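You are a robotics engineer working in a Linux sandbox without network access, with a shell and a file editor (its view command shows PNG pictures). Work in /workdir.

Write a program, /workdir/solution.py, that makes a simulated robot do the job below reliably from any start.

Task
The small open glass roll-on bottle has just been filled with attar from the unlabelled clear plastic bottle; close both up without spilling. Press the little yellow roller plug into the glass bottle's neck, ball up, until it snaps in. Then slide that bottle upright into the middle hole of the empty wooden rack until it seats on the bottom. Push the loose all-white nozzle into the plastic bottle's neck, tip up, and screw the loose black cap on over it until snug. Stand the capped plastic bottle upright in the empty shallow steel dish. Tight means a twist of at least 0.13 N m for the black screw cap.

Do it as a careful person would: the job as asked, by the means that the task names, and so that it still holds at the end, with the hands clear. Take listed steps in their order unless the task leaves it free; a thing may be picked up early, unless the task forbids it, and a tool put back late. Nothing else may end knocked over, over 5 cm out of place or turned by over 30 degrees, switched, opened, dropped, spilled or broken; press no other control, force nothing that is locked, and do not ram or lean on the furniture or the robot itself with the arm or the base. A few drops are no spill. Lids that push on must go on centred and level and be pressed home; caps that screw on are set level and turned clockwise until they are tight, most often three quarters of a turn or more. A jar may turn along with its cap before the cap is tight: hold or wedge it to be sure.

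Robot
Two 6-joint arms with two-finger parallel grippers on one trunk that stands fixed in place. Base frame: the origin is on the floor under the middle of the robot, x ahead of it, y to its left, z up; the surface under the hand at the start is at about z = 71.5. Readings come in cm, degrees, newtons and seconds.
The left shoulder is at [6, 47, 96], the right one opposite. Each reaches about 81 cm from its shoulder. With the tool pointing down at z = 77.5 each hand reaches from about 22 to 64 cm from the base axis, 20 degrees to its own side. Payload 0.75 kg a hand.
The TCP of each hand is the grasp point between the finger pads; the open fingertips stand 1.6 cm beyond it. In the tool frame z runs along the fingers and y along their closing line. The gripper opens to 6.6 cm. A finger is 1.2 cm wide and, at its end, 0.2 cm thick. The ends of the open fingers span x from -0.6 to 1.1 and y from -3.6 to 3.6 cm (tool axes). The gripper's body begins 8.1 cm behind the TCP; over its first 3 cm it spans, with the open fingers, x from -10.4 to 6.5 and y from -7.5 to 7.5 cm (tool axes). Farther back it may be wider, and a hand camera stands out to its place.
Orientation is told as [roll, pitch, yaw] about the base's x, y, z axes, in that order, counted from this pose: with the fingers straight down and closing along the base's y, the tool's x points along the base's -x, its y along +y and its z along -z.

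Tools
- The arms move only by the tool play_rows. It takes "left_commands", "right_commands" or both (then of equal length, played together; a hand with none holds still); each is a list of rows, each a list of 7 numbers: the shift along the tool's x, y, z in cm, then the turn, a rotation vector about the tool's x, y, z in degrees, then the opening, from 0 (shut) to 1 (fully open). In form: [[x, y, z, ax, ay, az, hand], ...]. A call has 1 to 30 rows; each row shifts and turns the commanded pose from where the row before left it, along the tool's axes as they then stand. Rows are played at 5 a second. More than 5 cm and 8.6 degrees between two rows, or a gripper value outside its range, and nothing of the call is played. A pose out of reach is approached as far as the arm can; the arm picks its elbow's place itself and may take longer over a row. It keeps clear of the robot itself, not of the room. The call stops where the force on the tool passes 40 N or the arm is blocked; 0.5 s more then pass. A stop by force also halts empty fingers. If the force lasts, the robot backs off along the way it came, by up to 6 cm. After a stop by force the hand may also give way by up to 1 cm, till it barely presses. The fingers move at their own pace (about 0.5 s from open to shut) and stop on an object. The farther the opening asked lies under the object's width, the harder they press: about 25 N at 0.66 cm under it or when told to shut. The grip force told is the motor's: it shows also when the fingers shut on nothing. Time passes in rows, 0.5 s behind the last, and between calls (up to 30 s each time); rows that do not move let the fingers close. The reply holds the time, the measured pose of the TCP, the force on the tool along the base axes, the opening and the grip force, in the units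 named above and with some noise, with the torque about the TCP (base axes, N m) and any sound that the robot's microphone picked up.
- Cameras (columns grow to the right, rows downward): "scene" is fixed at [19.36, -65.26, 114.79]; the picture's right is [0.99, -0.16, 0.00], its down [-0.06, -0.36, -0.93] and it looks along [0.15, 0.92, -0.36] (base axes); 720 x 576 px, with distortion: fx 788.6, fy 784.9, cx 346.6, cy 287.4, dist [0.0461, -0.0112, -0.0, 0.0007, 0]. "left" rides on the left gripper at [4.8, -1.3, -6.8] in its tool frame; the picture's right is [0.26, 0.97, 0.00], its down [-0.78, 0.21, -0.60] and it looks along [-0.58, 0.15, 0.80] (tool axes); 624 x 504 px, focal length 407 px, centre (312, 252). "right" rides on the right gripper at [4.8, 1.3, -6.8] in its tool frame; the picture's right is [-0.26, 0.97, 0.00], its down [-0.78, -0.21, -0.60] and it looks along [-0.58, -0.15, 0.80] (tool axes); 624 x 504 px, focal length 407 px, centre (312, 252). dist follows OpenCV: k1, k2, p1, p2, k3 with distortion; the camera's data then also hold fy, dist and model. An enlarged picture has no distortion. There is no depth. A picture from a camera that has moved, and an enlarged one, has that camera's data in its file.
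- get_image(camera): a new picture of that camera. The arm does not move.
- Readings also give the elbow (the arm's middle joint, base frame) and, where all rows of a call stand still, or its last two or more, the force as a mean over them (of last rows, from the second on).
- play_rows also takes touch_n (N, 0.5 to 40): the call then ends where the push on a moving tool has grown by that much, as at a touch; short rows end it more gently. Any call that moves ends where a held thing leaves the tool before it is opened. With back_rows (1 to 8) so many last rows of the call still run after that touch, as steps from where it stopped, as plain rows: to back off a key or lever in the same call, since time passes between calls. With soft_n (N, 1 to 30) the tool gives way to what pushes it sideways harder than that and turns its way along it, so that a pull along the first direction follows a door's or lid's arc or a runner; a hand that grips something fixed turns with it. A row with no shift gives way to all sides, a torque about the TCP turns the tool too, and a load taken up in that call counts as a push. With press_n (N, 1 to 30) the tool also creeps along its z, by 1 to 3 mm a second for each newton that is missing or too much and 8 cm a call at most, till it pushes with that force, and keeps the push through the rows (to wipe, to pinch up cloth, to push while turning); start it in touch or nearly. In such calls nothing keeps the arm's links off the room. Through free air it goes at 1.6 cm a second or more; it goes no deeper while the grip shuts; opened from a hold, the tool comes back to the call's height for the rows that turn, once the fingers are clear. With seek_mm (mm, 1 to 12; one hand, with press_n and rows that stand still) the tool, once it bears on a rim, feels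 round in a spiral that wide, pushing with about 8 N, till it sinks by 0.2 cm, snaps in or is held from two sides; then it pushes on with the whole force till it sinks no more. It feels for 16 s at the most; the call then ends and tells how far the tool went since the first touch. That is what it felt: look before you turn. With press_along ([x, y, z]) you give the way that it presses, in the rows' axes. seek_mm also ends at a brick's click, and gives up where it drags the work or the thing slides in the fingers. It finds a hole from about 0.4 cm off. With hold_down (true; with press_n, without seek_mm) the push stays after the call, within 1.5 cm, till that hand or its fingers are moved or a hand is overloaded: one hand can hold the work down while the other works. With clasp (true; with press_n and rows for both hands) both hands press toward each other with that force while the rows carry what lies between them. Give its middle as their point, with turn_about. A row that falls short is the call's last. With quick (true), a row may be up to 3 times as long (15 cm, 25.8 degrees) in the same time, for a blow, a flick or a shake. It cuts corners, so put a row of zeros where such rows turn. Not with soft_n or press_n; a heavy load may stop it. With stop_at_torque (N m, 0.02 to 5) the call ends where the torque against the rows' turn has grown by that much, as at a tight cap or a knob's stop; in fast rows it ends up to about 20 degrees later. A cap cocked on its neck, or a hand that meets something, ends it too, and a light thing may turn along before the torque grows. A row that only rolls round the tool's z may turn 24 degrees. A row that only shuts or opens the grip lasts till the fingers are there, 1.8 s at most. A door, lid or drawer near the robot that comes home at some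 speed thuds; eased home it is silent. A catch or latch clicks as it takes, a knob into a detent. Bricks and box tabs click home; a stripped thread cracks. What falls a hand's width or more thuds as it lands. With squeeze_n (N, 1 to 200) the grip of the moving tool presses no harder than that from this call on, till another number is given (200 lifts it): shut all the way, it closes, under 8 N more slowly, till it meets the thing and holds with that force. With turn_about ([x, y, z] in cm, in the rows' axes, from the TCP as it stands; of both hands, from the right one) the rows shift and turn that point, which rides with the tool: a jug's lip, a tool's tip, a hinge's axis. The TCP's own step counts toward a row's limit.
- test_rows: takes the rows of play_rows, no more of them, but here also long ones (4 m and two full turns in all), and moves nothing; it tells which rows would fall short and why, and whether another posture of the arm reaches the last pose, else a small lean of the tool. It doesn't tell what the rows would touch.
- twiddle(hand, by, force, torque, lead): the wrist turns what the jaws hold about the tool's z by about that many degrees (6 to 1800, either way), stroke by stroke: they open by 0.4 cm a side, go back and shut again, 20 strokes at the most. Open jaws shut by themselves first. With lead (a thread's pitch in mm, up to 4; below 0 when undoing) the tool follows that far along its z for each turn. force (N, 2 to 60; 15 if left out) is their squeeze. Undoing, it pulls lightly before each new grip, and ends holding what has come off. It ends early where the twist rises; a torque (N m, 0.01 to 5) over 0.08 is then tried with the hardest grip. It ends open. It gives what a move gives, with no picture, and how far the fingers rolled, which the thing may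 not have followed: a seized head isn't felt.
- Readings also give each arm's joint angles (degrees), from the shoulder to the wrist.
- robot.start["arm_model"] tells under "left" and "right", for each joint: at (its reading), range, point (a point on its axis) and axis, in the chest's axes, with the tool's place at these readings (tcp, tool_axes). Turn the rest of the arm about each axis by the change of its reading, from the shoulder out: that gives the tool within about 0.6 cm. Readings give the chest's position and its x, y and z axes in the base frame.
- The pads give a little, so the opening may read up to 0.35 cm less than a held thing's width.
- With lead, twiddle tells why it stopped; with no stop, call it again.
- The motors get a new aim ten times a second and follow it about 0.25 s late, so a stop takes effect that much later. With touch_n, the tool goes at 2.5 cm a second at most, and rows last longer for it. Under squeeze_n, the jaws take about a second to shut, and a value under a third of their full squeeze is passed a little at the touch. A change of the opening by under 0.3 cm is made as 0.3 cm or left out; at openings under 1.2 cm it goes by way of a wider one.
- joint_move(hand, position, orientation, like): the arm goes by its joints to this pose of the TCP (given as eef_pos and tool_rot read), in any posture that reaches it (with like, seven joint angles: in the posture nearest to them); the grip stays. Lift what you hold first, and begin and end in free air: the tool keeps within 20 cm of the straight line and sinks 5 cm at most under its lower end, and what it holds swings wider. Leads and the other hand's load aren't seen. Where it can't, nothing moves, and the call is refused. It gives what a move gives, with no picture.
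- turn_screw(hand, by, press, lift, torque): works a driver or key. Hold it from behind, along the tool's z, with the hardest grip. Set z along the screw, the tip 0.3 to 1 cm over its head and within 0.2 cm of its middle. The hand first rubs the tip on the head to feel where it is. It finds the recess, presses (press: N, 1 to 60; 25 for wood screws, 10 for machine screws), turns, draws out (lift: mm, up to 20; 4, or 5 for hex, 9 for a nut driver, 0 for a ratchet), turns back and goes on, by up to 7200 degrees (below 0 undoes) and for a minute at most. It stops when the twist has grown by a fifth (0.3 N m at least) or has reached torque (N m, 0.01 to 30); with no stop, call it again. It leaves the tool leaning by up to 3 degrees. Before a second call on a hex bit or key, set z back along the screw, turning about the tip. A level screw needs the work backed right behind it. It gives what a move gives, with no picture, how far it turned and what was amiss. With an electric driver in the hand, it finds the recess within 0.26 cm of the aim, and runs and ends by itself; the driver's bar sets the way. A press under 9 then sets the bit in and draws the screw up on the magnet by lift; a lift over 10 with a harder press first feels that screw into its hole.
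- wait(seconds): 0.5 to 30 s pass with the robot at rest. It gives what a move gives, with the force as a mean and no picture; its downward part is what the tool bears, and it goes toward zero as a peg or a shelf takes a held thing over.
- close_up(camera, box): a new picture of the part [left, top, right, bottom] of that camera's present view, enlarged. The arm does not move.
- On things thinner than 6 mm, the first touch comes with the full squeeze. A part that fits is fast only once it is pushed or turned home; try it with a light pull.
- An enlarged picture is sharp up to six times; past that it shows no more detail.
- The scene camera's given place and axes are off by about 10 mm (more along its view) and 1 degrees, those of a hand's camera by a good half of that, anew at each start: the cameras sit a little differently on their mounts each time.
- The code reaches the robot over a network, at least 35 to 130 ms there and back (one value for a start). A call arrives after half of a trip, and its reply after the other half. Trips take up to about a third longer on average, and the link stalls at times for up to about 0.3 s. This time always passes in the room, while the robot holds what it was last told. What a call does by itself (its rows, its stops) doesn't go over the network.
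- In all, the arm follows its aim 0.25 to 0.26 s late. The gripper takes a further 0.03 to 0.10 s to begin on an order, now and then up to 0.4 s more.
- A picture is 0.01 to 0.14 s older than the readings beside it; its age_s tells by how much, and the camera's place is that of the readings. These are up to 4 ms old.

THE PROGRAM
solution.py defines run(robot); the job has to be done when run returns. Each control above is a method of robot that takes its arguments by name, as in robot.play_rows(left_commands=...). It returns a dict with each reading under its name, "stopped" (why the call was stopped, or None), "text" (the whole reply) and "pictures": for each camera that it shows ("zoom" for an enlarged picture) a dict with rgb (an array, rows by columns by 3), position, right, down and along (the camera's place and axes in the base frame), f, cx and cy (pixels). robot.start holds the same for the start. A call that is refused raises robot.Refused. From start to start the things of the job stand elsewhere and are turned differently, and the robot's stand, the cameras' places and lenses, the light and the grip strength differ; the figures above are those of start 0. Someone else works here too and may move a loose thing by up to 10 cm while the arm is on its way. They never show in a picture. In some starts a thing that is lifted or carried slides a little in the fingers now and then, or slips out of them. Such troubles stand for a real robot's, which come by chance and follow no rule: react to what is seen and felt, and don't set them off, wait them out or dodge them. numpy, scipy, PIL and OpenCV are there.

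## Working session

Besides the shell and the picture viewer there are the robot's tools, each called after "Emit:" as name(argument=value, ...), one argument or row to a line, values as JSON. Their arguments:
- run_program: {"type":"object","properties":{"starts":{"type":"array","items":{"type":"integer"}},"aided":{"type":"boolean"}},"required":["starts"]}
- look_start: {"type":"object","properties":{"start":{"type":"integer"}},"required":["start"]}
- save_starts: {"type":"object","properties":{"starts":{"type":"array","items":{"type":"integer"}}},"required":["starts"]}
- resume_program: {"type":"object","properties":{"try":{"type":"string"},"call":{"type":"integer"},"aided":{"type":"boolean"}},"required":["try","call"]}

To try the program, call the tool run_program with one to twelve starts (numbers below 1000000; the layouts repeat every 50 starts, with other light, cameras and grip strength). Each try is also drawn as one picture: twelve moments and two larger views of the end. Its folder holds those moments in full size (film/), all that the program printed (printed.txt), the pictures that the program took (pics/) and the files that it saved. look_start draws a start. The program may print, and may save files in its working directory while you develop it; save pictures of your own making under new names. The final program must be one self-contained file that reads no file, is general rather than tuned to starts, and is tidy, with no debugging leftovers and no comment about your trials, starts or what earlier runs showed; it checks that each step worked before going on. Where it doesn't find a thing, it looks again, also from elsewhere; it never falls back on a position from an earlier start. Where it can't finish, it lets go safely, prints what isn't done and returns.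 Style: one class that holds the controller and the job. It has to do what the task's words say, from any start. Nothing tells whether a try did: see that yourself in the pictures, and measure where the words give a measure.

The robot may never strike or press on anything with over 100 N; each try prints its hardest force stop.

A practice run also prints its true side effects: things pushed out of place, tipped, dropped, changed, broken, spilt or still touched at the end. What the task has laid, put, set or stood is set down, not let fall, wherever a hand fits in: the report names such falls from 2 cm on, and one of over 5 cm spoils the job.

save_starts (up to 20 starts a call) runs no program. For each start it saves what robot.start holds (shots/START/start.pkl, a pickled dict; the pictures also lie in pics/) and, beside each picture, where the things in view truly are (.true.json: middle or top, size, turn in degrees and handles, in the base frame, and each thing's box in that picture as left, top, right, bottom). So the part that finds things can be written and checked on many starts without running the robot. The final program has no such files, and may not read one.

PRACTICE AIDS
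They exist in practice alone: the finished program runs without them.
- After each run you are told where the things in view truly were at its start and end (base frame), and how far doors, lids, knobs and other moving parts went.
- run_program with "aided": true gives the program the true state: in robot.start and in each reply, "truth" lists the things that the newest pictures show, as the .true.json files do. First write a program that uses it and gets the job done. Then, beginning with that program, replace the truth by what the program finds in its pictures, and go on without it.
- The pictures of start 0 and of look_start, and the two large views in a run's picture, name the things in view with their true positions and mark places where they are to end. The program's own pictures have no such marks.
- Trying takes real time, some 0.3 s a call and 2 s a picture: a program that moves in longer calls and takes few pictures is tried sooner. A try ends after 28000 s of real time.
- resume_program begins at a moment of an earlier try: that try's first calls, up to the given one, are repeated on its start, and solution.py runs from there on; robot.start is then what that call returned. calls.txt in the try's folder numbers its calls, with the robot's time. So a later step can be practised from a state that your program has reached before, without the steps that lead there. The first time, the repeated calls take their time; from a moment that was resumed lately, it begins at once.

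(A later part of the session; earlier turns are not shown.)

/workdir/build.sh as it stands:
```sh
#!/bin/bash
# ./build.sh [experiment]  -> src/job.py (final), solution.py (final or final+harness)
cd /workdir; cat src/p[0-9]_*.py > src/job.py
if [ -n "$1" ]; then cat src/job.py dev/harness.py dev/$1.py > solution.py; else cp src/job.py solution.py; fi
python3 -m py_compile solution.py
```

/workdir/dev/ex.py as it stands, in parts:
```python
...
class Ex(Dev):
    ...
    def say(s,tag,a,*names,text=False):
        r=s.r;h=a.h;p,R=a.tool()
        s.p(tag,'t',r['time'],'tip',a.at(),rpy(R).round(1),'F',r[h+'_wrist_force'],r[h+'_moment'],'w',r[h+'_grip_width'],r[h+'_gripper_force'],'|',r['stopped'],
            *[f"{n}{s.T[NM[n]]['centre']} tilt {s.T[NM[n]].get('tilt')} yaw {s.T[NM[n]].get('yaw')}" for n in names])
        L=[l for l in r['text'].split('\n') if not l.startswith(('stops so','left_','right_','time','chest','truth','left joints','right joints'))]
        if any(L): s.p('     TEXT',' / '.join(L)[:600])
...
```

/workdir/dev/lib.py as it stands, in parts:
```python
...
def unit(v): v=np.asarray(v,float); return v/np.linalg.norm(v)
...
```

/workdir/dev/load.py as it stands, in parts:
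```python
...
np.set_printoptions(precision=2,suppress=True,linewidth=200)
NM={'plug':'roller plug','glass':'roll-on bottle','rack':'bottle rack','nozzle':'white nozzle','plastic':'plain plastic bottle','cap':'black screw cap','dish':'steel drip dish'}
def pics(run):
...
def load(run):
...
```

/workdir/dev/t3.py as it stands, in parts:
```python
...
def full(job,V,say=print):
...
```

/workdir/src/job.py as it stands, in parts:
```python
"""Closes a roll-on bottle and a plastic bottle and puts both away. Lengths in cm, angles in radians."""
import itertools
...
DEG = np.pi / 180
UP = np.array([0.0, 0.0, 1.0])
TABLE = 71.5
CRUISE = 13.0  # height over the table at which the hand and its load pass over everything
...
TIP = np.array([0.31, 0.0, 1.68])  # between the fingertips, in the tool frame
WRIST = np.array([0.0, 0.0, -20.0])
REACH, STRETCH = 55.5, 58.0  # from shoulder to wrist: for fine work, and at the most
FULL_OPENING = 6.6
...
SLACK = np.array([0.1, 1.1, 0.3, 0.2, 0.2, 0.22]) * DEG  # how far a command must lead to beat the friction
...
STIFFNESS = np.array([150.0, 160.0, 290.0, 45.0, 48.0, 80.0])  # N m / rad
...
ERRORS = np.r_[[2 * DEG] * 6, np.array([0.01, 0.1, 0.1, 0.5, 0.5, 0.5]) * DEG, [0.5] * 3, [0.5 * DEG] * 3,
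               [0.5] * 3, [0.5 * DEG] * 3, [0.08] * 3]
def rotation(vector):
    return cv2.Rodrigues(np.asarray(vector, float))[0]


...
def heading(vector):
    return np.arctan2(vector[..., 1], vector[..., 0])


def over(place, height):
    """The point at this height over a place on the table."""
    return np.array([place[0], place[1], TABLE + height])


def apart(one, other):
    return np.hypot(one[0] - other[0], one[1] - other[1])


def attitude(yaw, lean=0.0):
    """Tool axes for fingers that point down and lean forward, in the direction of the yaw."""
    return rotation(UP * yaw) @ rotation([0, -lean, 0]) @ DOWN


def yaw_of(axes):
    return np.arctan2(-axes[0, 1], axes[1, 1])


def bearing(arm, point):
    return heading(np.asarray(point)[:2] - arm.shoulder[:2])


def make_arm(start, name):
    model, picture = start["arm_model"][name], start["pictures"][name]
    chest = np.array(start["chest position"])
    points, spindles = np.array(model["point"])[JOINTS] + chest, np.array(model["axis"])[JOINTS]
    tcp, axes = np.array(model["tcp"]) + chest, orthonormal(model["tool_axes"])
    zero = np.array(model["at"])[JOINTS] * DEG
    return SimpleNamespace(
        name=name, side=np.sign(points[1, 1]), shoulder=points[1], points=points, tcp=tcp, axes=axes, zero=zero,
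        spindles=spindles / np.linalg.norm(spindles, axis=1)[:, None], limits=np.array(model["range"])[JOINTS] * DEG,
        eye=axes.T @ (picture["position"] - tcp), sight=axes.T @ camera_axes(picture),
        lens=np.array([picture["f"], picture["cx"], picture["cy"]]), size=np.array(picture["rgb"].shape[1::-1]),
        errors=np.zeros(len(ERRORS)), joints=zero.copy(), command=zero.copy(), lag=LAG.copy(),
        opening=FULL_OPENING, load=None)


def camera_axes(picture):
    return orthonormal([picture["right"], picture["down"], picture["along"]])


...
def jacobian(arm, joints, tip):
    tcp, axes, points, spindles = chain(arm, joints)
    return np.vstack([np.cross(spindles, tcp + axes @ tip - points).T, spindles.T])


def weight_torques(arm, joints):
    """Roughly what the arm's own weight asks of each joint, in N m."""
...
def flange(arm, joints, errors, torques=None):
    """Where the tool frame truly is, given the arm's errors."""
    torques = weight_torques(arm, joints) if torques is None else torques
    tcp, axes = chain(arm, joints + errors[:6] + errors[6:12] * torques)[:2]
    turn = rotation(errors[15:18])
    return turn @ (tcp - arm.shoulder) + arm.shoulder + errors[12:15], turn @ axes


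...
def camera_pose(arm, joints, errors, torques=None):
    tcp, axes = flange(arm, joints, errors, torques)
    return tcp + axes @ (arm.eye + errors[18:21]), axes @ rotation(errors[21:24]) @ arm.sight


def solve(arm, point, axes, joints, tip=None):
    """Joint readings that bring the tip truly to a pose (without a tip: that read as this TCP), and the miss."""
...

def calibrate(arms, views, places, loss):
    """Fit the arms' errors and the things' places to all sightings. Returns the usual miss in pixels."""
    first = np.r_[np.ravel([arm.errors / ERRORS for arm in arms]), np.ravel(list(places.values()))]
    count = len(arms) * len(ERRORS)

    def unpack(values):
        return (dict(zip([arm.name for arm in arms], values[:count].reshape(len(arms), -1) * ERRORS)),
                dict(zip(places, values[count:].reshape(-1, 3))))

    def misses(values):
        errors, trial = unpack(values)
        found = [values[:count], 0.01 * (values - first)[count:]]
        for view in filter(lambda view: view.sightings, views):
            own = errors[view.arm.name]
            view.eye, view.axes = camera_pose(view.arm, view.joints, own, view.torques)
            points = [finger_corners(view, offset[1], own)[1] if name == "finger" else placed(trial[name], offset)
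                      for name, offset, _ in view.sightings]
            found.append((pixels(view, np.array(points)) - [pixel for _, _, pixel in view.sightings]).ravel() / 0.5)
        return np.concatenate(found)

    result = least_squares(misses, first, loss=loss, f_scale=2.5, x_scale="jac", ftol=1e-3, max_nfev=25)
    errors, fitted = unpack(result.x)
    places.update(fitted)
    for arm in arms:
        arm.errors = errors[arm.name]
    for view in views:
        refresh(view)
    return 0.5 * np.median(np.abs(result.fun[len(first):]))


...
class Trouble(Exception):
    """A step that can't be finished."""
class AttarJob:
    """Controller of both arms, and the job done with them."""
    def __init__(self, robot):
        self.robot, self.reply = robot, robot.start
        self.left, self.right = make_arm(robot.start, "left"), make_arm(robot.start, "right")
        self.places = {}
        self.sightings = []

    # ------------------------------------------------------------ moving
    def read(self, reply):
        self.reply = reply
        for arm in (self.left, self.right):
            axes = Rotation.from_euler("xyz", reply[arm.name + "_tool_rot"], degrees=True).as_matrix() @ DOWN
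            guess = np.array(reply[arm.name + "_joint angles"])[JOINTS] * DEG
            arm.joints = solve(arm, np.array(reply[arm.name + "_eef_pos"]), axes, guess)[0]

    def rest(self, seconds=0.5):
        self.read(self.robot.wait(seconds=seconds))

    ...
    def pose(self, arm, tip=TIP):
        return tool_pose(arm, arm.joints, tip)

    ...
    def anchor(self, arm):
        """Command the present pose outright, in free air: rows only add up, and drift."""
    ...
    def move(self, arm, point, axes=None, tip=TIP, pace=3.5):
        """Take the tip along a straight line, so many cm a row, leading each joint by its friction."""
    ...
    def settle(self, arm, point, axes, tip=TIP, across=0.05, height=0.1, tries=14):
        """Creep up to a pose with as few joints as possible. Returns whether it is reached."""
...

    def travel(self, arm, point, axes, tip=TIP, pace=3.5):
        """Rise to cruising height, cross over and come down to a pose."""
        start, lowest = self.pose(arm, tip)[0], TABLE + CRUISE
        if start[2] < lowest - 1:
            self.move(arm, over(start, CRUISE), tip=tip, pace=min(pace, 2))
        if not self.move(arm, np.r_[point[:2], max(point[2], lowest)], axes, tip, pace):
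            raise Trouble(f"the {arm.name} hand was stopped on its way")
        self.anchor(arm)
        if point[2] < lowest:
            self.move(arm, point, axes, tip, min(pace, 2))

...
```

```bash
cd /workdir && cat > src/p2_vision.py <<'EOF'


# ---------------------------------------------------------------- the things

# profile: (radius, height) from foot to top.
# blob, to search by: (channel, height, inner radius, outer radius, full contrast between the two).
# rings, to measure by: (radius, height, first and last degree from the side that faces the camera, channel).
# The channels are those in which the inside is the brighter.
# grip: the fingertips' height; width: what the jaws then read; seat: the foot's height when home on its bottle.
SHAPES = {
    "rack": dict(
        profile=[(3.2, 0), (3.2, 3.1)], spread=3.6 * np.arange(-2, 3), floor=0.8, hole=2.2),
    "dish": dict(
        profile=[(4.0, 0), (5.0, 1.7)], blob=("blue", 0.7, 3.4, 6.2, 1.0), floor=0.7,
        rings=[(5.0, 1.7, 0, 360, "pale")]),
    "plug": dict(
        profile=[(0.48, 0), (0.62, 0.8), (0.53, 1.2), (0.2, 1.6)], blob=("yellow", 1.0, 0.3, 1.6, 0.5),
        rings=[(0.62, 0.77, -70, 70, "yellow"), (0.43, 1.35, 130, 230, "green")],
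        grip=1.07, width=0.86, seat=5.83),
    "nozzle": dict(
        profile=[(0.92, 0), (1.0, 1.27), (0.25, 2.15)], blob=("blue", 1.1, 0.6, 2.2, 0.9),
        rings=[(0.99, 1.27, 80, 280, "blue"), (0.92, 0.02, -50, 50, "pale")],
        grip=1.45, width=0.52, seat=8.07),
    "cap": dict(
        profile=[(1.29, 0), (1.29, 2.6)], blob=("black", 1.3, 0.6, 3.1, 0.6),
        rings=[(1.27, 2.57, 100, 260, "black"), (1.28, 0.02, -80, 80, "black")],
        grip=1.1, width=2.44, seat=7.95),
    "plastic bottle": dict(
        profile=[(2.3, 0), (2.3, 7.0), (1.3, 9.15)], blob=("blue", 7.95, 1.08, 3.6, 0.5),
        rings=[(1.185, 7.95, -70, 70, "white"), (0.985, 7.9, 120, 240, "-white")],
        grip=8.1, width=2.1),
    "glass bottle": dict(
        profile=[(0.9, 0), (0.9, 5.2), (0.67, 6.6)], blob=("pale", 5.8, 0.4, 1.7, 0.2),
        rings=[(0.665, 6.57, 100, 260, "blue"), (0.505, 6.6, 0, 360, "-blue")],
        grip=4.0, width=1.7),
}
# The corners of a finger in the tool frame, with y counted from its pad: four at the tip, four at the root.
FINGER = np.array([[0.8, 0.17, 1.69], [0.81, 0, 1.69], [-0.18, 0, 1.675], [-0.18, 0.17, 1.675],
                   [1.62, 1.965, -2.4], [1.62, 0.4, -2.4], [-1.66, 0.4, -2.4], [-1.66, 1.965, -2.4]])


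def make_thing(name):
    return SimpleNamespace(**{"name": name, "foot": None, "yaw": 0.0, "spread": [0.0], **SHAPES[name]})


def height_of(thing):
    return thing.profile[-1][1]


def mark_of(thing):
    """The point on a thing's axis that its rings lie round."""
    return UP * np.mean([ring[1] for ring in thing.rings])


def crown(bottle, part):
    """From now on a bottle is known by the part that sits on it."""
    bottle.profile = bottle.profile + [(radius, height + part.seat) for radius, height in part.profile]
    bottle.rings = [(radius, height + part.seat, *rest) for radius, height, *rest in part.rings]
    bottle.blob = (part.blob[0], part.blob[1] + part.seat, *part.blob[2:])


def pillars(thing):
    """A thing as upright cylinders: x, y and z of the top, and the radius."""
    return np.array([np.r_[thing.foot + rotation(UP * thing.yaw) @ [along, 0, height], radius]
                     for along in thing.spread for radius, height in thing.profile])


def holes(rack):
    return np.array([rack.foot + rotation(UP * rack.yaw) @ [along, 0, height_of(rack)] for along in rack.spread])


# ---------------------------------------------------------------- pictures

CELL = 0.2
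PLAN = np.stack(np.meshgrid(np.arange(14, 72, CELL), np.arange(-44, 44, CELL)), -1)  # the table that is searched


def make_view(arm, picture, opening):
    few = picture["rgb"][::6, ::6].reshape(-1, 3).astype(np.float32)
    wood = few[(few[:, 0] > 1.25 * few[:, 2]) & (few[:, 0] > 1.15 * few[:, 1]) & (few[:, 2] > 0.35 * few[:, 0] + 8)]
    return refresh(SimpleNamespace(
        arm=arm, joints=arm.joints.copy(), torques=weight_torques(arm, arm.joints), opening=opening, sightings=[],
        rgb=picture["rgb"], wood=np.median(wood if len(wood) > 200 else few, axis=0), focal=picture["f"],
        centre=np.array([picture["cx"], picture["cy"]]) - 0.5))


def refresh(view):
    """Place a view by what is now known of its arm's errors, and mask the fingers."""
    view.eye, view.axes = camera_pose(view.arm, view.joints, view.arm.errors, view.torques)
    view.clear = np.ones(view.rgb.shape[:2], np.float32)
    for side in (-1, 1):
        corners = finger_corners(view, side, view.arm.errors)
        corners[4:] += 0.7 * (corners[4:] - corners[:4])
        hide(view.clear, pixels(view, corners), 0.008 * view.focal)
    return view


def finger_corners(view, side, errors):
    tcp, axes = flange(view.arm, view.joints, errors, view.torques)
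    return tcp + ((FINGER + [0, view.opening / 2, 0]) * [1, side, 1] + errors[24:27]) @ axes.T


def hide(mask, corners, margin):
    hull = cv2.convexHull(np.clip(corners, -3e4, 3e4).astype(np.int32))
    cv2.fillPoly(mask, [hull], 0)
    cv2.polylines(mask, [hull], True, 0, max(1, int(2 * margin)))


def pixels(view, points):
    rays = (points - view.eye) @ view.axes
    return view.centre + view.focal * rays[..., :2] / np.maximum(rays[..., 2:], 0.5)


def trace_back(view, pixel, z):
    ray = view.axes @ np.r_[(pixel - view.centre) / view.focal, 1]
    return view.eye + ray * (z - view.eye[2]) / ray[2]


def sample(image, places):
    return cv2.remap(image, places.astype(np.float32), None, cv2.INTER_LINEAR)


def channel(view, name, blur, window=np.s_[:, :]):
    """One feature of a picture's colours, with the table's colour as the unit. A leading minus turns it round."""
    if name.startswith("-"):
        return -channel(view, name[1:], blur, window)
    rgb = cv2.GaussianBlur(view.rgb[window].astype(np.float32), (0, 0), blur)
    red, green, blue = np.moveaxis(rgb / view.wood, -1, 0)
    return {"blue": lambda: blue, "green": lambda: green, "black": lambda: blue - 2 * red,
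            "yellow": lambda: 2 * green - red - blue, "pale": lambda: 3 * (blue - red) / (red + blue + 0.2),
            "white": lambda: np.maximum(rgb.min(2) - 150, 0) / 50}[name]()


# ---------------------------------------------------------------- outlines
# An outline is a list of strokes: (points along a line, channel), brighter on the left as the camera sees it.


def ring_outline(view, rings, foot):
    strokes = []
    for radius, height, first, last, name in rings:
        angles = heading(view.eye - foot) + np.arange(first, last + 1, 6) * DEG
        strokes.append((foot + np.c_[radius * np.cos(angles), radius * np.sin(angles), height + 0 * angles], name))
    return strokes


def hole_outline(rack, middle, yaw):
    corners = rack.hole / 2 * np.array([[1, 1, 0], [-1, 1, 0], [-1, -1, 0], [1, -1, 0]]) @ rotation(UP * yaw).T
    return [(middle + np.linspace(one, other, 13)[1:-1], "-green")
            for one, other in zip(corners, np.roll(corners, -1, axis=0))]


def finger_outline(view, side):
    corners = finger_corners(view, side, view.arm.errors)
    corners[4:] = corners[:4] + 0.4 * (corners[4:] - corners[:4])
    edge = corners[[4, 0, 1, 2, 6][::side]]
    return [(np.linspace(one, other, 4 + int(10 * np.linalg.norm(other - one))), "-green")
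            for one, other in zip(edge, edge[1:])]


def match(view, outline, reach):
    """Shift an outline by up to so many cm till it lies on the picture's edges.
    Returns the shift in pixels, how well it fits (0 to 1) and the share of it that is in sight."""
    scale = view.focal / np.linalg.norm(outline[0][0][0] - view.eye)
    lines = [pixels(view, points) for points, _ in outline]
    spots = np.vstack([(line[1:] + line[:-1]) / 2 for line in lines])
    lefts = np.vstack([np.diff(line, axis=0)[:, ::-1] * [1, -1] for line in lines])
    lefts /= np.linalg.norm(lefts, axis=1)[:, None] + 1e-9
    names = np.concatenate([[name] * (len(points) - 1) for points, name in outline])
    shift, reach, coarse = np.zeros(2), reach * scale, np.clip(0.03 * scale, 1.0, 3.5)
    corner = np.maximum(spots.min(0) - reach - 20, 0).astype(int)
    end = np.minimum(spots.max(0) + reach + 20, view.arm.size).astype(int)
    if np.any(end - corner < 20):
        return shift, 0.0, 0.0
    window = np.s_[corner[1]:end[1], corner[0]:end[0]]
    for blur, step in ((coarse, max(coarse, reach / 80)), (1.0, 0.3 * coarse), (1.0, 0.08 * coarse)):
        steps = step * np.arange(-int(reach / step), int(reach / step) + 1)
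        shifts = shift + np.stack(np.meshgrid(steps, steps), -1).reshape(-1, 1, 2)
        seen, fits = sample(view.clear, spots + shift[None, None])[0] > 0.99, np.zeros(len(shifts))
        for name in set(names[seen]):
            image, part = channel(view, name, blur, window), seen & (names == name)
            places, across = spots[part] + shifts - corner, lefts[part] * blur
            rise = sample(image, places + across) - sample(image, places - across)
            fits += (rise / (np.abs(rise) + 0.15)).sum(1) / seen.sum()
        shift, reach = shifts[fits.argmax(), 0] if seen.any() else shift, 1.3 * step
    return shift, fits.max(), seen.mean()


def fit_rings(view, thing, foot, reach):
    """Where a thing's foot lies at this height, how well it fits there and the share of it in sight."""
    mark = mark_of(thing)
    for span in (reach, 0.1):
        shift, fit, share = match(view, ring_outline(view, thing.rings, foot), span)
        foot = trace_back(view, pixels(view, foot + mark) + shift, foot[2] + mark[2]) - mark
    return foot, fit, share


# ---------------------------------------------------------------- searching


def plan_view(view, image, height):
    """A picture as if seen straight from above, true for what lies at this height."""
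    return sample(image, pixels(view, np.dstack([PLAN, np.full(PLAN.shape[:2], TABLE + height)])))


def ring_kernel(radius):
    size = int(radius / CELL + 0.5)
    kernel, angles = np.zeros((2 * size + 1,) * 2, np.uint8), np.arange(16) * np.pi / 8
    kernel[tuple(np.rint(size + radius / CELL * np.array([np.cos(angles), np.sin(angles)])).astype(int))] = 1
    return kernel


def blob_map(view, clear, name, height, inner, outer):
    """How much brighter than its surroundings each place is, and where that can be told."""
    near = np.linalg.norm(PLAN - view.eye[:2], axis=-1) < 1.5 * (view.eye[2] - TABLE)
    seen = (near & (plan_view(view, clear, height) > 0.99)).astype(np.float32)
    plan = plan_view(view, channel(view, name, 1.5), height)
    core = cv2.filter2D(plan, -1, ring_kernel(inner) / ring_kernel(inner).sum())
    soft = cv2.blur(plan * seen, (5, 5)) / (cv2.blur(seen, (5, 5)) + 1e-3)
    around = cv2.dilate(soft * seen - 9 * (1 - seen), ring_kernel(outer))
    seen = cv2.erode(seen, ring_kernel(0.8 * inner + 0.4))
    return seen * (core - around), seen


def peaks(scores, count, spacing):
    scores, found = scores.copy(), []
    for _ in range(count):
        best = np.unravel_index(scores.argmax(), scores.shape)
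        found.append((PLAN[best], scores[best]))
        scores[np.linalg.norm(PLAN - PLAN[best], axis=-1) < spacing] = -9
    return found


def find_holes(view, rack):
    """The rack's holes from right to left, as a row of evenly spaced dark blobs; None unless all of them show."""
    scores = blob_map(view, view.clear, "-green", height_of(rack), 0.4, 1.8)[0]
    spots = np.array(sorted((place for place, score in peaks(scores, 12, 2.0) if score > 0.15), key=lambda p: p[1]))
    for one, other in itertools.combinations(spots, 2):
        gaps = np.linalg.norm(np.linspace(one, other, len(rack.spread))[:, None] - spots, axis=-1)
        if abs(apart(one, other) / np.ptp(rack.spread) - 1) < 0.2 and gaps.min(1).max() < 0.8:
            return np.array([over(spot, height_of(rack)) for spot in spots[gaps.argmin(1)]])
    return None


def find_thing(views, thing, others):
    """Where a thing stands out in most views and shows its outline, the others aside; None if nowhere."""
    angles = np.arange(12)[:, None] * np.pi / 6
    circle = np.hstack([np.cos(angles), np.sin(angles), 0 * angles])
    solids = [np.vstack([pillar[:3] + pillar[3] * circle for pillar in pillars(other)]) for other in others]
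    votes, count = [], 2
    for view in views:
        clear = view.clear.copy()
        for points in solids:
            hide(clear, pixels(view, points), 3)
        scores, seen = blob_map(view, clear, *thing.blob[:4])
        votes.append(np.clip(scores / thing.blob[4], 0, 1))
        count = count + seen
    best, most = None, 0.04
    for place, score in peaks(cv2.blur((np.sum(votes, axis=0) - np.max(votes, axis=0)) / count, (3, 3)), 3, 3.0):
        fits = [fit_rings(view, thing, over(place, 0), 0.8) for view in views]
        feet, fits = ([found[i] for found in fits if found[2] > 0.6] for i in (0, 1))
        if len(feet) > 1 and score * np.median(fits) > most:
            best, most = np.median(feet, axis=0), score * np.median(fits)
    return best


# ---------------------------------------------------------------- calibration


def sight(view, name, offset, point, outline, reach):
    """Note where in a view a point of a thing lies, if its outline is there."""
    shift, fit, share = match(view, outline, reach)
    if fit > 0.35 and share > 0.9:
        view.sightings.append((name, np.array(offset, float), pixels(view, point) + shift))


def sight_holes(view, rack, middles, reach):
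    for along, middle in zip(rack.spread, middles):
        outline = hole_outline(rack, middle, heading(middles[-1] - middles[0]))
        sight(view, rack.name, [along, 0, height_of(rack)], middle, outline, reach)


def sight_fingers(views, reach):
    """The fingers stand still in an arm's views, so a blend of the views shows them on a plain ground."""
    blend = SimpleNamespace(**vars(views[0]))
    blend.rgb, blend.clear = np.percentile([view.rgb for view in views], 70, axis=0), np.ones_like(blend.clear)
    for side in (-1, 1):
        tip = finger_corners(blend, side, blend.arm.errors)[1]
        sight(blend, "finger", [0, side, 0], tip, finger_outline(blend, side), reach)


def calibrate(arms, views, things, loss):
    """Fit the arms' errors and the things' places to all sightings. Returns the usual miss in pixels."""
    count = len(arms) * len(ERRORS)
    first = np.concatenate([arm.errors / ERRORS for arm in arms] + [np.r_[t.foot[:2], t.yaw] for t in things])

    def misses(values):
        for arm, errors in zip(arms, values[:count].reshape(len(arms), -1)):
            arm.errors = errors * ERRORS
        for thing, place in zip(things, values[count:].reshape(-1, 3)):
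            thing.foot, thing.yaw = over(place, 0), place[2]
        frames = {thing.name: (thing.foot, rotation(UP * thing.yaw)) for thing in things}
        found = [values[:count], 0.01 * (values - first)[count:]]
        for view in filter(lambda view: view.sightings, views):
            view.eye, view.axes = camera_pose(view.arm, view.joints, view.arm.errors, view.torques)
            points = [finger_corners(view, offset[1], view.arm.errors)[1] if name == "finger"
                      else frames[name][0] + frames[name][1] @ offset for name, offset, _ in view.sightings]
            found.append((pixels(view, np.array(points)) - [pixel for _, _, pixel in view.sightings]).ravel() / 0.5)
        return np.concatenate(found)

    left = misses(least_squares(misses, first, loss=loss, f_scale=2.5, x_scale="jac", ftol=1e-3, max_nfev=25).x)
    for view in views:
        refresh(view)
    return 0.5 * np.median(np.abs(left[len(first):]))
EOF
python3 - <<'EOF'
s=open('/workdir/src/p3_control.py').read()
s=s.replace('''        self.places = {}
        self.sightings = []
''','''        self.arms = (self.right, self.left)
        self.things = [make_thing(name) for name in SHAPES]
        self.rack, self.dish, self.plug, self.nozzle, self.cap, self.plastic, self.glass = self.things
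        self.calibrated = False
''').replace('for arm in (self.left, self.right):','for arm in self.arms:')
a=s.index('    def travel(')
s=s[:a]+'''    def aim(self, arm, point, axes, tip, force=0.0, near=None):
        """The joint command that presses down at a pose: lightly, or with about this force beyond the friction."""
        joints = solve(arm, point, axes, arm.joints if near is None else near, tip)[0]
        slopes = jacobian(arm, joints, tip)
        down = np.clip(np.linalg.solve(slopes, np.r_[-UP, 0, 0, 0]) / 5e-3, -1, 1) * [0, 1, force > 3, 1, 1, 0]
        return joints + arm.lag + SLACK * down * [1, 1, 1, force > 3, force > 3, 1] - slopes[2] * force / 100 / STIFFNESS

    def travel(self, arm, point, axes, tip=TIP, pace=3.5, height=CRUISE):
        """Rise to cruising height, cross over and come down to a pose."""
        start = self.pose(arm, tip)[0]
        if start[2] < TABLE + height - 0.5:
            self.move(arm, over(start, height), tip=tip, pace=min(pace, 2))
        if not self.move(arm, np.r_[point[:2], max(point[2], TABLE + height)], axes, tip, pace):
            raise Trouble(f"the {arm.name} hand was stopped on its way")
        if height >= CRUISE:
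            self.anchor(arm)
        if point[2] < TABLE + height:
            self.move(arm, point, axes, tip, min(pace, 2))

    def park(self, arm):
        point = over([28, 42 * arm.side], 24)
        if apart(self.pose(arm)[0], point) > 3:
            self.travel(arm, point, attitude(0))
'''
open('/workdir/src/p3_control.py','w').write(s)
s=open('/workdir/src/p1_geometry.py').read()
s=s.replace('opening=FULL_OPENING, load=None)','opening=FULL_OPENING, load=None, hold=None, origin=None)')
open('/workdir/src/p1_geometry.py','w').write(s)
EOF
cat > src/p4_looking.py <<'EOF'

    # ------------------------------------------------------------ looking

    def snapshot(self, arm, point=None, span=None):
        """A picture from the hand at rest; given a point, an enlarged one of so many cm round it."""
        self.rest()
        if point is None:
            picture = self.robot.get_image(camera=arm.name)["pictures"][arm.name]
        else:
            eye, axes = camera_pose(arm, arm.joints, arm.errors)
            ray = (point - eye) @ axes
            half = np.clip(span / 2 * arm.lens[0] / np.linalg.norm(ray) / arm.size[1], 1 / 12, 1 / 2) * arm.size
            middle = np.clip(arm.lens[1:] + arm.lens[0] * ray[:2] / ray[2], half, arm.size - half)
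            box = np.rint(np.r_[middle - half, middle + half]).astype(int).tolist()
            picture = self.robot.close_up(camera=arm.name, box=box)["pictures"]["zoom"]
        axes = camera_axes(picture) @ arm.sight.T
        arm.joints = solve(arm, picture["position"] - axes @ arm.eye, axes, arm.joints)[0]
        return make_view(arm, picture, self.width(arm))

    def overlook(self, arm, place, yaw, lean, height):
        """A picture of a place on the table, with the camera at this height over it. Angles in degrees."""
        axes = attitude(yaw * DEG, lean * DEG)
        ray = axes @ arm.sight @ [0, -0.22, 1]
        eye = over(place, 0) + ray * height / ray[2]
        wrist = eye + axes @ (WRIST - arm.eye) - arm.shoulder
        eye[:2] -= wrist[:2] * max(0.0, 1 - np.sqrt(STRETCH ** 2 - wrist[2] ** 2) / np.hypot(*wrist[:2]))
        self.travel(arm, eye + axes @ (TIP - arm.eye), axes)
        return self.snapshot(arm)

    def find_rack(self, arm):
        """Look from one side after another till the rack's holes show."""
        for place, yaw in (((46, 4), 45), ((46, 8), 90), ((50, 8), 0), ((42, 14), 70), ((42, -10), 20)):
            view = self.overlook(arm, place, yaw, 0, 33)
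            middles = find_holes(view, self.rack)
            if middles is not None:
                self.rack.foot, self.rack.yaw = over(middles[2], 0), heading(middles[-1] - middles[0])
                return view
        raise Trouble("the rack isn't to be seen")

    def survey(self):
        """Look over the table with both hands and find what stands on it. The first time, calibrate the arms."""
        views = []
        for arm, other in (self.arms, self.arms[::-1]):
            self.park(other)
            self.grip(arm, FULL_OPENING)
            if not views and self.glass in self.things:
                views.append(self.find_rack(arm))
            views += [self.overlook(arm, self.rack.foot[:2] + offset, *pose) for offset, *pose in OUTLOOKS[arm.name]]
        if not self.calibrated:
            self.learn_errors(views)
        self.take_stock(views, self.things[1:])
        for thing in self.things:
            if thing.foot is None:
                raise Trouble(f"the {thing.name} isn't to be seen")

    def take_stock(self, views, things):
        known = [self.rack]
        for thing in things:
            thing.foot = find_thing(views, thing, known)
            known += [thing] * (thing.foot is not None)
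        return known

    def learn_errors(self, views):
        """Calibrate on the rack's holes and the fingers, then on the opaque things as well."""
        own_views = [[view for view in views if view.arm is arm] for arm in self.arms]
        for view in views:
            middles = find_holes(view, self.rack)
            if middles is not None:
                sight_holes(view, self.rack, middles, 0.5)
        for own in own_views:
            sight_fingers(own, 1.3)
        calibrate(self.arms, views, [self.rack], "soft_l1")
        marks = self.take_stock(views, [self.dish, self.plug, self.nozzle, self.cap])
        for reach, loss in ((1.2, "soft_l1"), (0.4, "cauchy")):
            for view in views:
                view.sightings.clear()
                sight_holes(view, self.rack, holes(self.rack), reach)
                for thing in marks[1:]:
                    outline = ring_outline(view, thing.rings, thing.foot)
                    sight(view, thing.name, mark_of(thing), thing.foot + mark_of(thing), outline, reach)
            for own in own_views:
                sight_fingers(own, 0.3)
            miss = calibrate(self.arms, views, marks, loss)
        if miss > 0.5 or min(sum(len(view.sightings) for view in own) for own in own_views) < 20:
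            raise Trouble("the pictures don't agree on where the arms are")
        self.calibrated = True

    def measure(self, arm, thing, foot, reach):
        """A thing's foot as an enlarged picture shows it, within so many cm of where it is thought to be."""
        view = self.snapshot(arm, foot + mark_of(thing), 2 * (thing.rings[0][0] + reach) + 1.5)
        foot, fit, share = fit_rings(view, thing, foot, reach)
        if fit < 0.25 or share < 0.2:
            raise Trouble(f"the {thing.name} isn't where it was")
        return foot

    def measure_rack(self, arm):
        """Correct the rack's place by those of its holes that the hand sees."""
        view = self.snapshot(arm)
        sight_holes(view, self.rack, holes(self.rack), 0.7)
        if len(view.sightings) < 2:
            raise Trouble("the rack isn't where it was")
        along = [offset[0] for _, offset, _ in view.sightings]
        seen = [trace_back(view, pixel, TABLE + offset[2])[:2] for _, offset, pixel in view.sightings]
        direction, middle = np.polyfit(along, seen, 1)
        self.rack.foot, self.rack.yaw = over(middle, 0), heading(direction)
EOF
python3 - <<'EOF'
s=open('/workdir/src/p3_control.py').read()
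s='''

# ---------------------------------------------------------------- the controller

# Views of a survey: the place looked at (from the rack), yaw and lean in degrees, the camera's height.
OUTLOOKS = {
    "right": [((-7, -12), 90, 0, 26), ((-10, -18), 0, 0, 28), ((-10, -20), -45, 0, 24), ((-7, -8), 50, 20, 26),
              ((-12, -12), 150, 0, 26), ((-18, -28), 40, -10, 30), ((-20, -12), 80, 0, 30), ((-20, -24), 120, 10, 26)],
    "left": [((-5, -3), -45, -5, 34), ((-4, 2), -90, 0, 24), ((-7, 0), 0, 0, 28), ((-8, 2), 50, 0, 24),
             ((-6, 0), -45, 20, 26), ((-10, 0), -150, 0, 26), ((-20, -14), -70, 0, 32), ((-20, 0), -20, -10, 30),
             ((-20, -4), -120, 10, 26)],
}
# The hand as balls (x, y, z, radius) in the tool frame: a finger with y counted from its pad, and the rest,
# which takes in the camera's line of sight.
FINGER_BALLS = np.array([[0.3, 0.1, 1.2, 0.6], [0.15, 0.5, 0, 1.0], [0, 1.1, -1.5, 1.4], [0, 1.2, -3.0, 1.8],
                         [0, 1.0, -4.8, 2.5]])
BODY_BALLS = np.array([[4.9, 1.3, -7.2, 2.4], [4.9, -1.3, -7.2, 2.4], [0, 5.5, -10.5, 2.5], [0, -5.5, -10.5, 2.5],
                       [0, 0, -10.5, 2.5], [-4.5, 0, -11, 2.8], [-8.3, 0, -11, 2.8], [2.6, 0, -2.5, 0.8],
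                       [1.4, 0, 0, 0.5]])
SHELF = (16.0, 88.0)  # the robot's own shelf ends at this x and z
TWIST = np.array([7, 14, 21, 14, 7, 0, -7, -14, -21, -14, -7, 0]) * DEG
'''+s
open('/workdir/src/p3_control.py','w').write(s)
EOF
cat > src/p5_handling.py <<'EOF'

    # ------------------------------------------------------------ planning

    def clearance(self, balls, ignore):
        """The least gap between balls (x, y, z, radius) and the robot's shelf or the things on the table."""
        solid = np.vstack([pillars(thing) for thing in self.things if thing.foot is not None and thing not in ignore]
                          + [[SHELF[0] - 1e3, 0, SHELF[1], 1e3]])
        aside = np.linalg.norm(balls[:, None, :2] - solid[:, :2], axis=-1) - solid[:, 3]
        above = balls[:, None, 2] - solid[:, 2]
        return (np.hypot(np.maximum(aside, 0), np.maximum(above, 0)) - balls[:, 3:]).min()

    def hand_room(self, point, axes, opening, ignore):
        """The room round a hand whose fingertips are at this point."""
        finger = FINGER_BALLS + [0, opening / 2, 0, 0]
        balls = np.vstack([finger, finger * [1, -1, 1, 1], BODY_BALLS])
        balls[:, :3] = point + (balls[:, :3] - TIP) @ axes.T
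        return self.clearance(balls, ignore)

    def stance(self, arm, point, opening, ignore, lean=0.0):
        """The tool's axes that reach a point with the most room to spare; None if none do."""
        best, most = None, -np.inf
        for turn in np.arange(-135, 136, 15) * DEG:
            axes = attitude(bearing(arm, point) + turn, lean)
            if np.linalg.norm(point + axes @ (WRIST - TIP) - arm.shoulder) < REACH:
                room = self.hand_room(point, axes, opening, ignore)
                if room > 0.3 and min(room, 2.0) - 0.3 * abs(turn) > most:
                    best, most = axes, min(room, 2.0) - 0.3 * abs(turn)
        return best

    def route(self, thing, goal, ignore=()):
        """The arm, and its axes at both ends, that can take a thing to a goal with the least lean."""
        for lean in np.array([0, 10, 20, 30, 40]) * DEG:
            for arm in sorted(self.arms, key=lambda arm: apart(arm.shoulder, goal)):
                ends = [self.stance(arm, foot + UP * thing.grip, opening_for(thing), [thing, *ignore], lean)
                        for foot in (thing.foot, goal)]
                if all(axes is not None for axes in ends):
                    return arm, *ends
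        return None

    def free_spot(self, thing, arms):
        """The nearest place with room round it that these arms reach upright."""
        for place in sorted(PLAN[::5, ::5].reshape(-1, 2), key=lambda place: apart(place, thing.foot)):
            if (place[0] > max(SHELF[0] + 11, self.rack.foot[0] - 26) and place[0] < self.rack.foot[0] - 4
                    and all(apart(place, arm.shoulder) < REACH - 2 for arm in arms)
                    and self.clearance(np.r_[over(place, 0), thing.profile[0][0]][None], [thing]) > 3.5):
                return over(place, 0)
        raise Trouble(f"there is no free place for the {thing.name}")

    # ------------------------------------------------------------ handling

    def approach(self, arm, point, axes, tip, across=0.06):
        """Come down the last bit to a pose, beginning squarely over it."""
        self.move(arm, point + UP * 0.9, axes, tip, pace=1.5)
        self.settle(arm, point + UP * 0.8, axes, tip, 0.1, 0.3, tries=4)
        self.move(arm, point + UP * 0.15, axes, tip, pace=0.5)
        return self.settle(arm, point, axes, tip, across, 0.07)

    def pick(self, arm, thing, axes, tip=TIP):
        """Look at a thing from above and from near by, and grip it where it stands."""
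        self.park(self.left if arm is self.right else self.right)
        self.travel(arm, over(thing.foot, max(CRUISE, height_of(thing) + 5)), axes, tip)
        self.grip(arm, opening_for(thing))
        thing.foot = self.measure(arm, thing, thing.foot, 1.2)
        self.move(arm, thing.foot + UP * (height_of(thing) + 1.2), axes, tip, pace=2)
        thing.foot = self.measure(arm, thing, thing.foot, 0.3)
        self.approach(arm, thing.foot + UP * thing.grip, axes, tip)
        thing.foot = self.measure(arm, thing, thing.foot, 0.2)
        width = self.grip(arm, 0.0)
        self.rest()
        tcp, axes = self.pose(arm, np.zeros(3))
        arm.load, arm.origin, arm.hold = thing, thing.foot, axes.T @ (thing.foot - tcp)
        arm.hold[1] = 0.0
        if abs(self.width(arm) - thing.width) > 0.25:
            self.release(arm)
            raise Trouble(f"the {thing.name} wasn't gripped properly")

    def release(self, arm):
        """Stop pressing, open the jaws and rise."""
        thing, (foot, axes) = arm.load, self.pose(arm, arm.hold)
        self.play(arm, [arm.joints + arm.lag] * 2)
        self.grip(arm, opening_for(thing))
        arm.load = None
        self.move(arm, foot + UP * (height_of(thing) - thing.grip + 1.5), axes, arm.hold, pace=1)

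    def check_load(self, arm):
        if abs(self.width(arm) - arm.load.width) > 0.3:
            thing, arm.load = arm.load, None
            raise Trouble(f"the {thing.name} slipped out of the fingers")

    def haul(self, arm, goal, axes, above):
        """Take the load to a height over a goal, no higher than the way there needs."""
        thing, (start, first) = arm.load, self.pose(arm, arm.hold)
        for height in (above, 4.0, CRUISE - 1.5):
            way = np.linspace(over(start, height), over(goal, height), 12)
            if height >= above and self.clearance(np.c_[way, [thing.profile[0][0]] * 12], [thing]) > 0.7 and all(
                    self.hand_room(foot + UP * thing.grip, turn, thing.width, [thing]) > 1
                    for foot in way for turn in (first, axes)):
                break
        self.travel(arm, over(goal, above), axes, arm.hold, 1.5, height)
        self.check_load(arm)

    def set_down(self, arm, foot, axes):
        thing = arm.load
        self.move(arm, foot + UP * 0.25, axes, arm.hold, pace=0.5)
        self.play(arm, [self.aim(arm, foot - UP * 0.15, axes, arm.hold)] * 2)
        thing.foot = np.r_[self.pose(arm, arm.hold)[0][:2], foot[2]]
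        self.release(arm)

    def bring(self, thing, arms):
        """Stand a thing where these arms can work on it upright, unless they already can."""
        if all(self.stance(arm, thing.foot + UP * thing.grip, opening_for(thing), [thing]) is not None for arm in arms):
            return
        goal = self.free_spot(thing, arms)
        route = self.route(thing, goal)
        if route is None:
            raise Trouble(f"the {thing.name} is out of reach")
        arm, first, last = route
        self.pick(arm, thing, first)
        self.haul(arm, goal, last, 1.0)
        self.set_down(arm, goal, last)

    def enter(self, arm, bottle, axes, depth):
        """Bring the load over a bottle's mouth and twist it to and fro till it has sunk in by this depth."""
        level = height_of(bottle)
        self.haul(arm, bottle.foot - 2.2 * axes[:, 0], axes, level + 2.5)
        bottle.foot = self.measure(arm, bottle, bottle.foot, 1.2)
        for _ in range(4):
            self.move(arm, over(bottle.foot, level + 1.0) - (1.0 + arm.load.profile[0][0]) * axes[:, 0], axes, arm.hold, 1)
            bottle.foot = self.measure(arm, bottle, bottle.foot, 0.4)
            self.check_load(arm)
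            mouth, bias = over(bottle.foot, level), np.zeros(3)
            self.move(arm, mouth + UP * 0.9, axes, arm.hold, pace=1)
            self.move(arm, mouth + UP * 0.5, axes, arm.hold, pace=0.5)
            self.settle(arm, mouth + UP * 0.3, axes, arm.hold, 0.05, 0.13)
            for _ in range(6):
                goal = np.r_[mouth[:2], max(self.pose(arm, arm.hold)[0][2] - 0.5, mouth[2] - depth - 0.3)] + bias
                self.play(arm, [self.aim(arm, goal, rotation(UP * turn) @ axes, arm.hold) for turn in TWIST])
                miss = self.pose(arm, arm.hold)[0] - mouth
                if miss[2] < -depth:
                    return
                bias[:2] -= 0.5 * miss[:2]
            self.move(arm, self.pose(arm, arm.hold)[0] + UP * 1.2, axes, arm.hold, pace=0.6)
        raise Trouble(f"the {arm.load.name} doesn't go into place on the {bottle.name}")

    def press_in(self, arm, part, bottle):
        """Take a push-fit part, set it into a bottle's neck and press harder and harder till it snaps in."""
        first = self.stance(arm, part.foot + UP * part.grip, opening_for(part), [part])
        axes = self.stance(arm, bottle.foot + UP * (part.seat + part.grip), opening_for(part), [part, bottle])
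        if first is None or axes is None:
            raise Trouble(f"there is no room for the hand at the {part.name} or the {bottle.name}")
        self.pick(arm, part, first)
        self.enter(arm, bottle, axes, 0.3)
        for force in (4, 8, 11, 14, 17, 20):
            foot = np.r_[bottle.foot[:2], self.pose(arm, arm.hold)[0][2] - 0.2]
            command = self.aim(arm, foot, axes, arm.hold, force)
            self.play(arm, [(arm.command + command) / 2, command, command])
            if "snap" in self.reply["text"]:
                break
        else:
            self.release(arm)
            raise Trouble(f"the {part.name} didn't snap in")
        self.release(arm)
        self.things.remove(part)
        crown(bottle, part)
EOF
cat >> src/p2_vision.py <<'EOF'
EOF
python3 - <<'EOF'
s=open('/workdir/src/p2_vision.py').read()
s=s.replace('''def mark_of(''','''def opening_for(thing):
    return thing.width + 2.0


def mark_of(''')
open('/workdir/src/p2_vision.py','w').write(s)
EOF
cat > src/p6_job.py <<'EOF'

    # ------------------------------------------------------------ the job

    def nearest_arm(self, thing):
        return min(self.arms, key=lambda arm: apart(arm.shoulder, thing.foot))

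    def plug_glass(self):
        arm = self.nearest_arm(self.plug)
        self.bring(self.plug, [arm])
        self.bring(self.glass, [arm])
        self.press_in(arm, self.plug, self.glass)

    def rack_glass(self):
        rack, glass = self.rack, self.glass
        route = self.route(glass, rack.foot + UP * rack.floor, [rack])
        if route is None:
            raise Trouble("the rack is out of reach")
        arm, first, axes = route
        self.pick(arm, glass, first)
        self.haul(arm, rack.foot - 2.5 * attitude(yaw_of(axes))[:, 0], axes, height_of(rack) + 1.5)
        self.measure_rack(arm)
        mouth = holes(rack)[2]
        self.move(arm, mouth + UP * 1.2, axes, arm.hold, pace=1)
        self.approach(arm, mouth + UP * 0.2, axes, arm.hold)
        for depth in (0.4, 1.0, 1.6):
            self.settle(arm, mouth - UP * depth, axes, arm.hold, 0.1, 0.2, tries=4)
        self.set_down(arm, rack.foot + UP * rack.floor, axes)
        self.things.remove(glass)

    def fit_nozzle(self):
        arm = self.nearest_arm(self.nozzle)
        self.bring(self.nozzle, [arm])
        self.bring(self.plastic, self.arms)
        self.press_in(arm, self.nozzle, self.plastic)
EOF
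cat > dev/harness.py <<'EOF'

# ======== development harness (not part of the final file)
import pickle, traceback, time as _time
from PIL import Image
np.set_printoptions(precision=2, suppress=True, linewidth=200)
NM={'plug':'roller plug','glass':'roll-on bottle','rack':'bottle rack','nozzle':'white nozzle','plastic':'plain plastic bottle','cap':'black screw cap','dish':'steel drip dish'}
class Recorder:
    def __init__(s, robot):
        s._r=robot; s.Refused=robot.Refused; s.start=robot.start; s.log=[]; s.T={t['name']:t for t in robot.start.get('truth',[])}; s.out=open('o.txt','w'); s.t=0; s.states={}
    def __getattr__(s, name):
        def call(**kw):
            try: r=getattr(s._r,name)(**kw)
            except s.Refused as e:
                s.log.append((name,kw,None)); s.p('REFUSED',name,e); raise
            for t in r.get('truth',[]): s.T[t['name']]=t
            s.t=r.get('time',s.t)
            s.log.append((name,kw,{**r,'pictures':{c:{k:v for k,v in p.items() if k!='rgb'} for c,p in r['pictures'].items()}}))
            L=[l for l in r['text'].split('\n') if l and not l.startswith(('stops so','left_','right_','time','chest','truth','left joints','right joints'))]
            if 'time' in r and (L or r['stopped']): s.p('   TEXT',r['stopped'],' / '.join(L)[:300])
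            return r
        return call
    def p(s,*a): print('#%d t%.0f'%(len(s.log),s.t),*a,file=s.out,flush=True)
    def c(s,n): return np.array(s.T[NM[n.split()[0]]]['centre'])
    def tr(s,n):
        t=s.T.get(NM[n.split()[0]]);return '' if t is None else '%s%s/%d'%(n[:4],t['centre'],t['tilt'])
    def save(s): pickle.dump(dict(start=s.start,log=s.log,states=s.states),open('log.pkl','wb'))
def instrument(R,job):
    """log what the job does"""
    G=globals();fit0=G['fit_rings'];cal0=G['calibrate'];S={'in':0}
    def fit(view,thing,foot,reach):
        f,q,sh=fit0(view,thing,foot,reach)
        if S['in']:
            R.p('   measure',thing.name,f,'moved',f-foot,'fit %.2f share %.2f'%(q,sh),R.tr(thing.name));im=(view.rgb*(.7+.3*view.clear[...,None])).astype(np.uint8)
            for pts,_ in ring_outline(view,thing.rings,f):
                for u in pixels(view,pts): cv2.circle(im,tuple((np.clip(u,-999,999)*16).astype(int)),30,(255,0,0),-1,cv2.LINE_AA,4)
            cv2.putText(im,'%d %s %.2f'%(len(R.log),thing.name[:7],q),(5,30),0,1,(0,255,0),2);Image.fromarray(im).save('v%03d.jpg'%len(R.log))
        return f,q,sh
    def cal(arms,views,things,loss):
        m=cal0(arms,views,things,loss);R.p('calibrate %.2f'%m,[sum(len(v.sightings) for v in views if v.arm is a) for a in arms],*[a.errors[24:] for a in arms]);return m
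    G['fit_rings']=fit;G['calibrate']=cal
    def show(a):
        if isinstance(a,SimpleNamespace): return a.name
        if isinstance(a,np.ndarray) and a.shape==(3,3): return 'yaw%.0f/lean%.0f'%(yaw_of(a)/DEG,np.arccos(-a[2,2])/DEG)
        if isinstance(a,(list,tuple)): return '['+' '.join(show(x) for x in a)+']'
        return '%.2f'%a if isinstance(a,float) else str(a)
    def state(arm):
        tip=TIP if arm.load is None else arm.hold;p,A=job.pose(arm,tip)
        return '%s %s w%.2f F%s'%(p,'' if arm.load is None else 'hold%s %s'%(arm.hold,R.tr(arm.load.name)),job.width(arm),job.reply[arm.name+'_wrist_force'])
    def wrapm(name,before,after):
        f=getattr(job,name,None)
        if f is None: return
        def g(*a,**k):
            if before:
                R.p(name,*[show(x) for x in a])
                if not a: R.states[len(R.log)]=(name,pickle.dumps({k:v for k,v in vars(job).items() if k not in('robot','reply') and not callable(v)}))
            S['in']+=name.startswith(('measure','check_hold'))
            try: r=f(*a,**k)
            finally: S['in']-=name.startswith(('measure','check_hold'))
            if after and (name!='play' or S.get('play')): R.p('  /'+name,'' if r is None else show(r),state(a[0]))
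            return r
        setattr(job,name,g)
    for n in BEFORE+AFTER+['measure']: wrapm(n,n in BEFORE,n in AFTER)
    play0=job.play
    def play(arm,commands,**k):
        import sys;r=play0(arm,commands,**k)
        if sys._getframe(1).f_code.co_name not in('move','nudge','grip'): R.p('    play',sys._getframe(1).f_code.co_name,state(arm))
        return r
    job.play=play
    st0=job.take_stock
    def stock(views,things):
        r=st0(views,things);R.p('stock',*['%s %s'%(t.name[:4],None if t.foot is None else (t.foot[:2]-R.c(t.name)[:2] if R.tr(t.name) else t.foot[:2])) for t in things]);return r
    job.take_stock=stock
BEFORE=['survey','plug_glass','rack_glass','fit_nozzle','screw_cap','tighten_cap','dish_plastic','pick','enter','haul','set_down','let_go','steady']
AFTER=['approach','settle','pick_','release','haul_','measure_rack']
def restore(R,job,run,call):
    D=pickle.load(open('/workdir/runs/%s/log.pkl'%run,'rb'));vars(job).update(pickle.loads(D['states'][call][1]));R.log=D['log'][:call];R.states={k:v for k,v in D['states'].items() if k<call}
    for n,kw,r in R.log:
        for t in (r or {}).get('truth',[]): R.T[t['name']]=t
EOF
cat > dev/x_a.py <<'EOF'
def run(robot):
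    R=Recorder(robot);job=AttarJob(R);instrument(R,job)
    try:
        job.survey();job.plug_glass();job.rack_glass();job.fit_nozzle();R.states[len(R.log)]=('end',pickle.dumps({k:v for k,v in vars(job).items() if k not in('robot','reply') and not callable(v)}))
    except Exception as e: R.p(traceback.format_exc()[-600:]);print(e)
    finally: R.save()
EOF
./build.sh x_a && python3 -m pyflakes src/job.py 2>/dev/null
```

```text
(no output)
```

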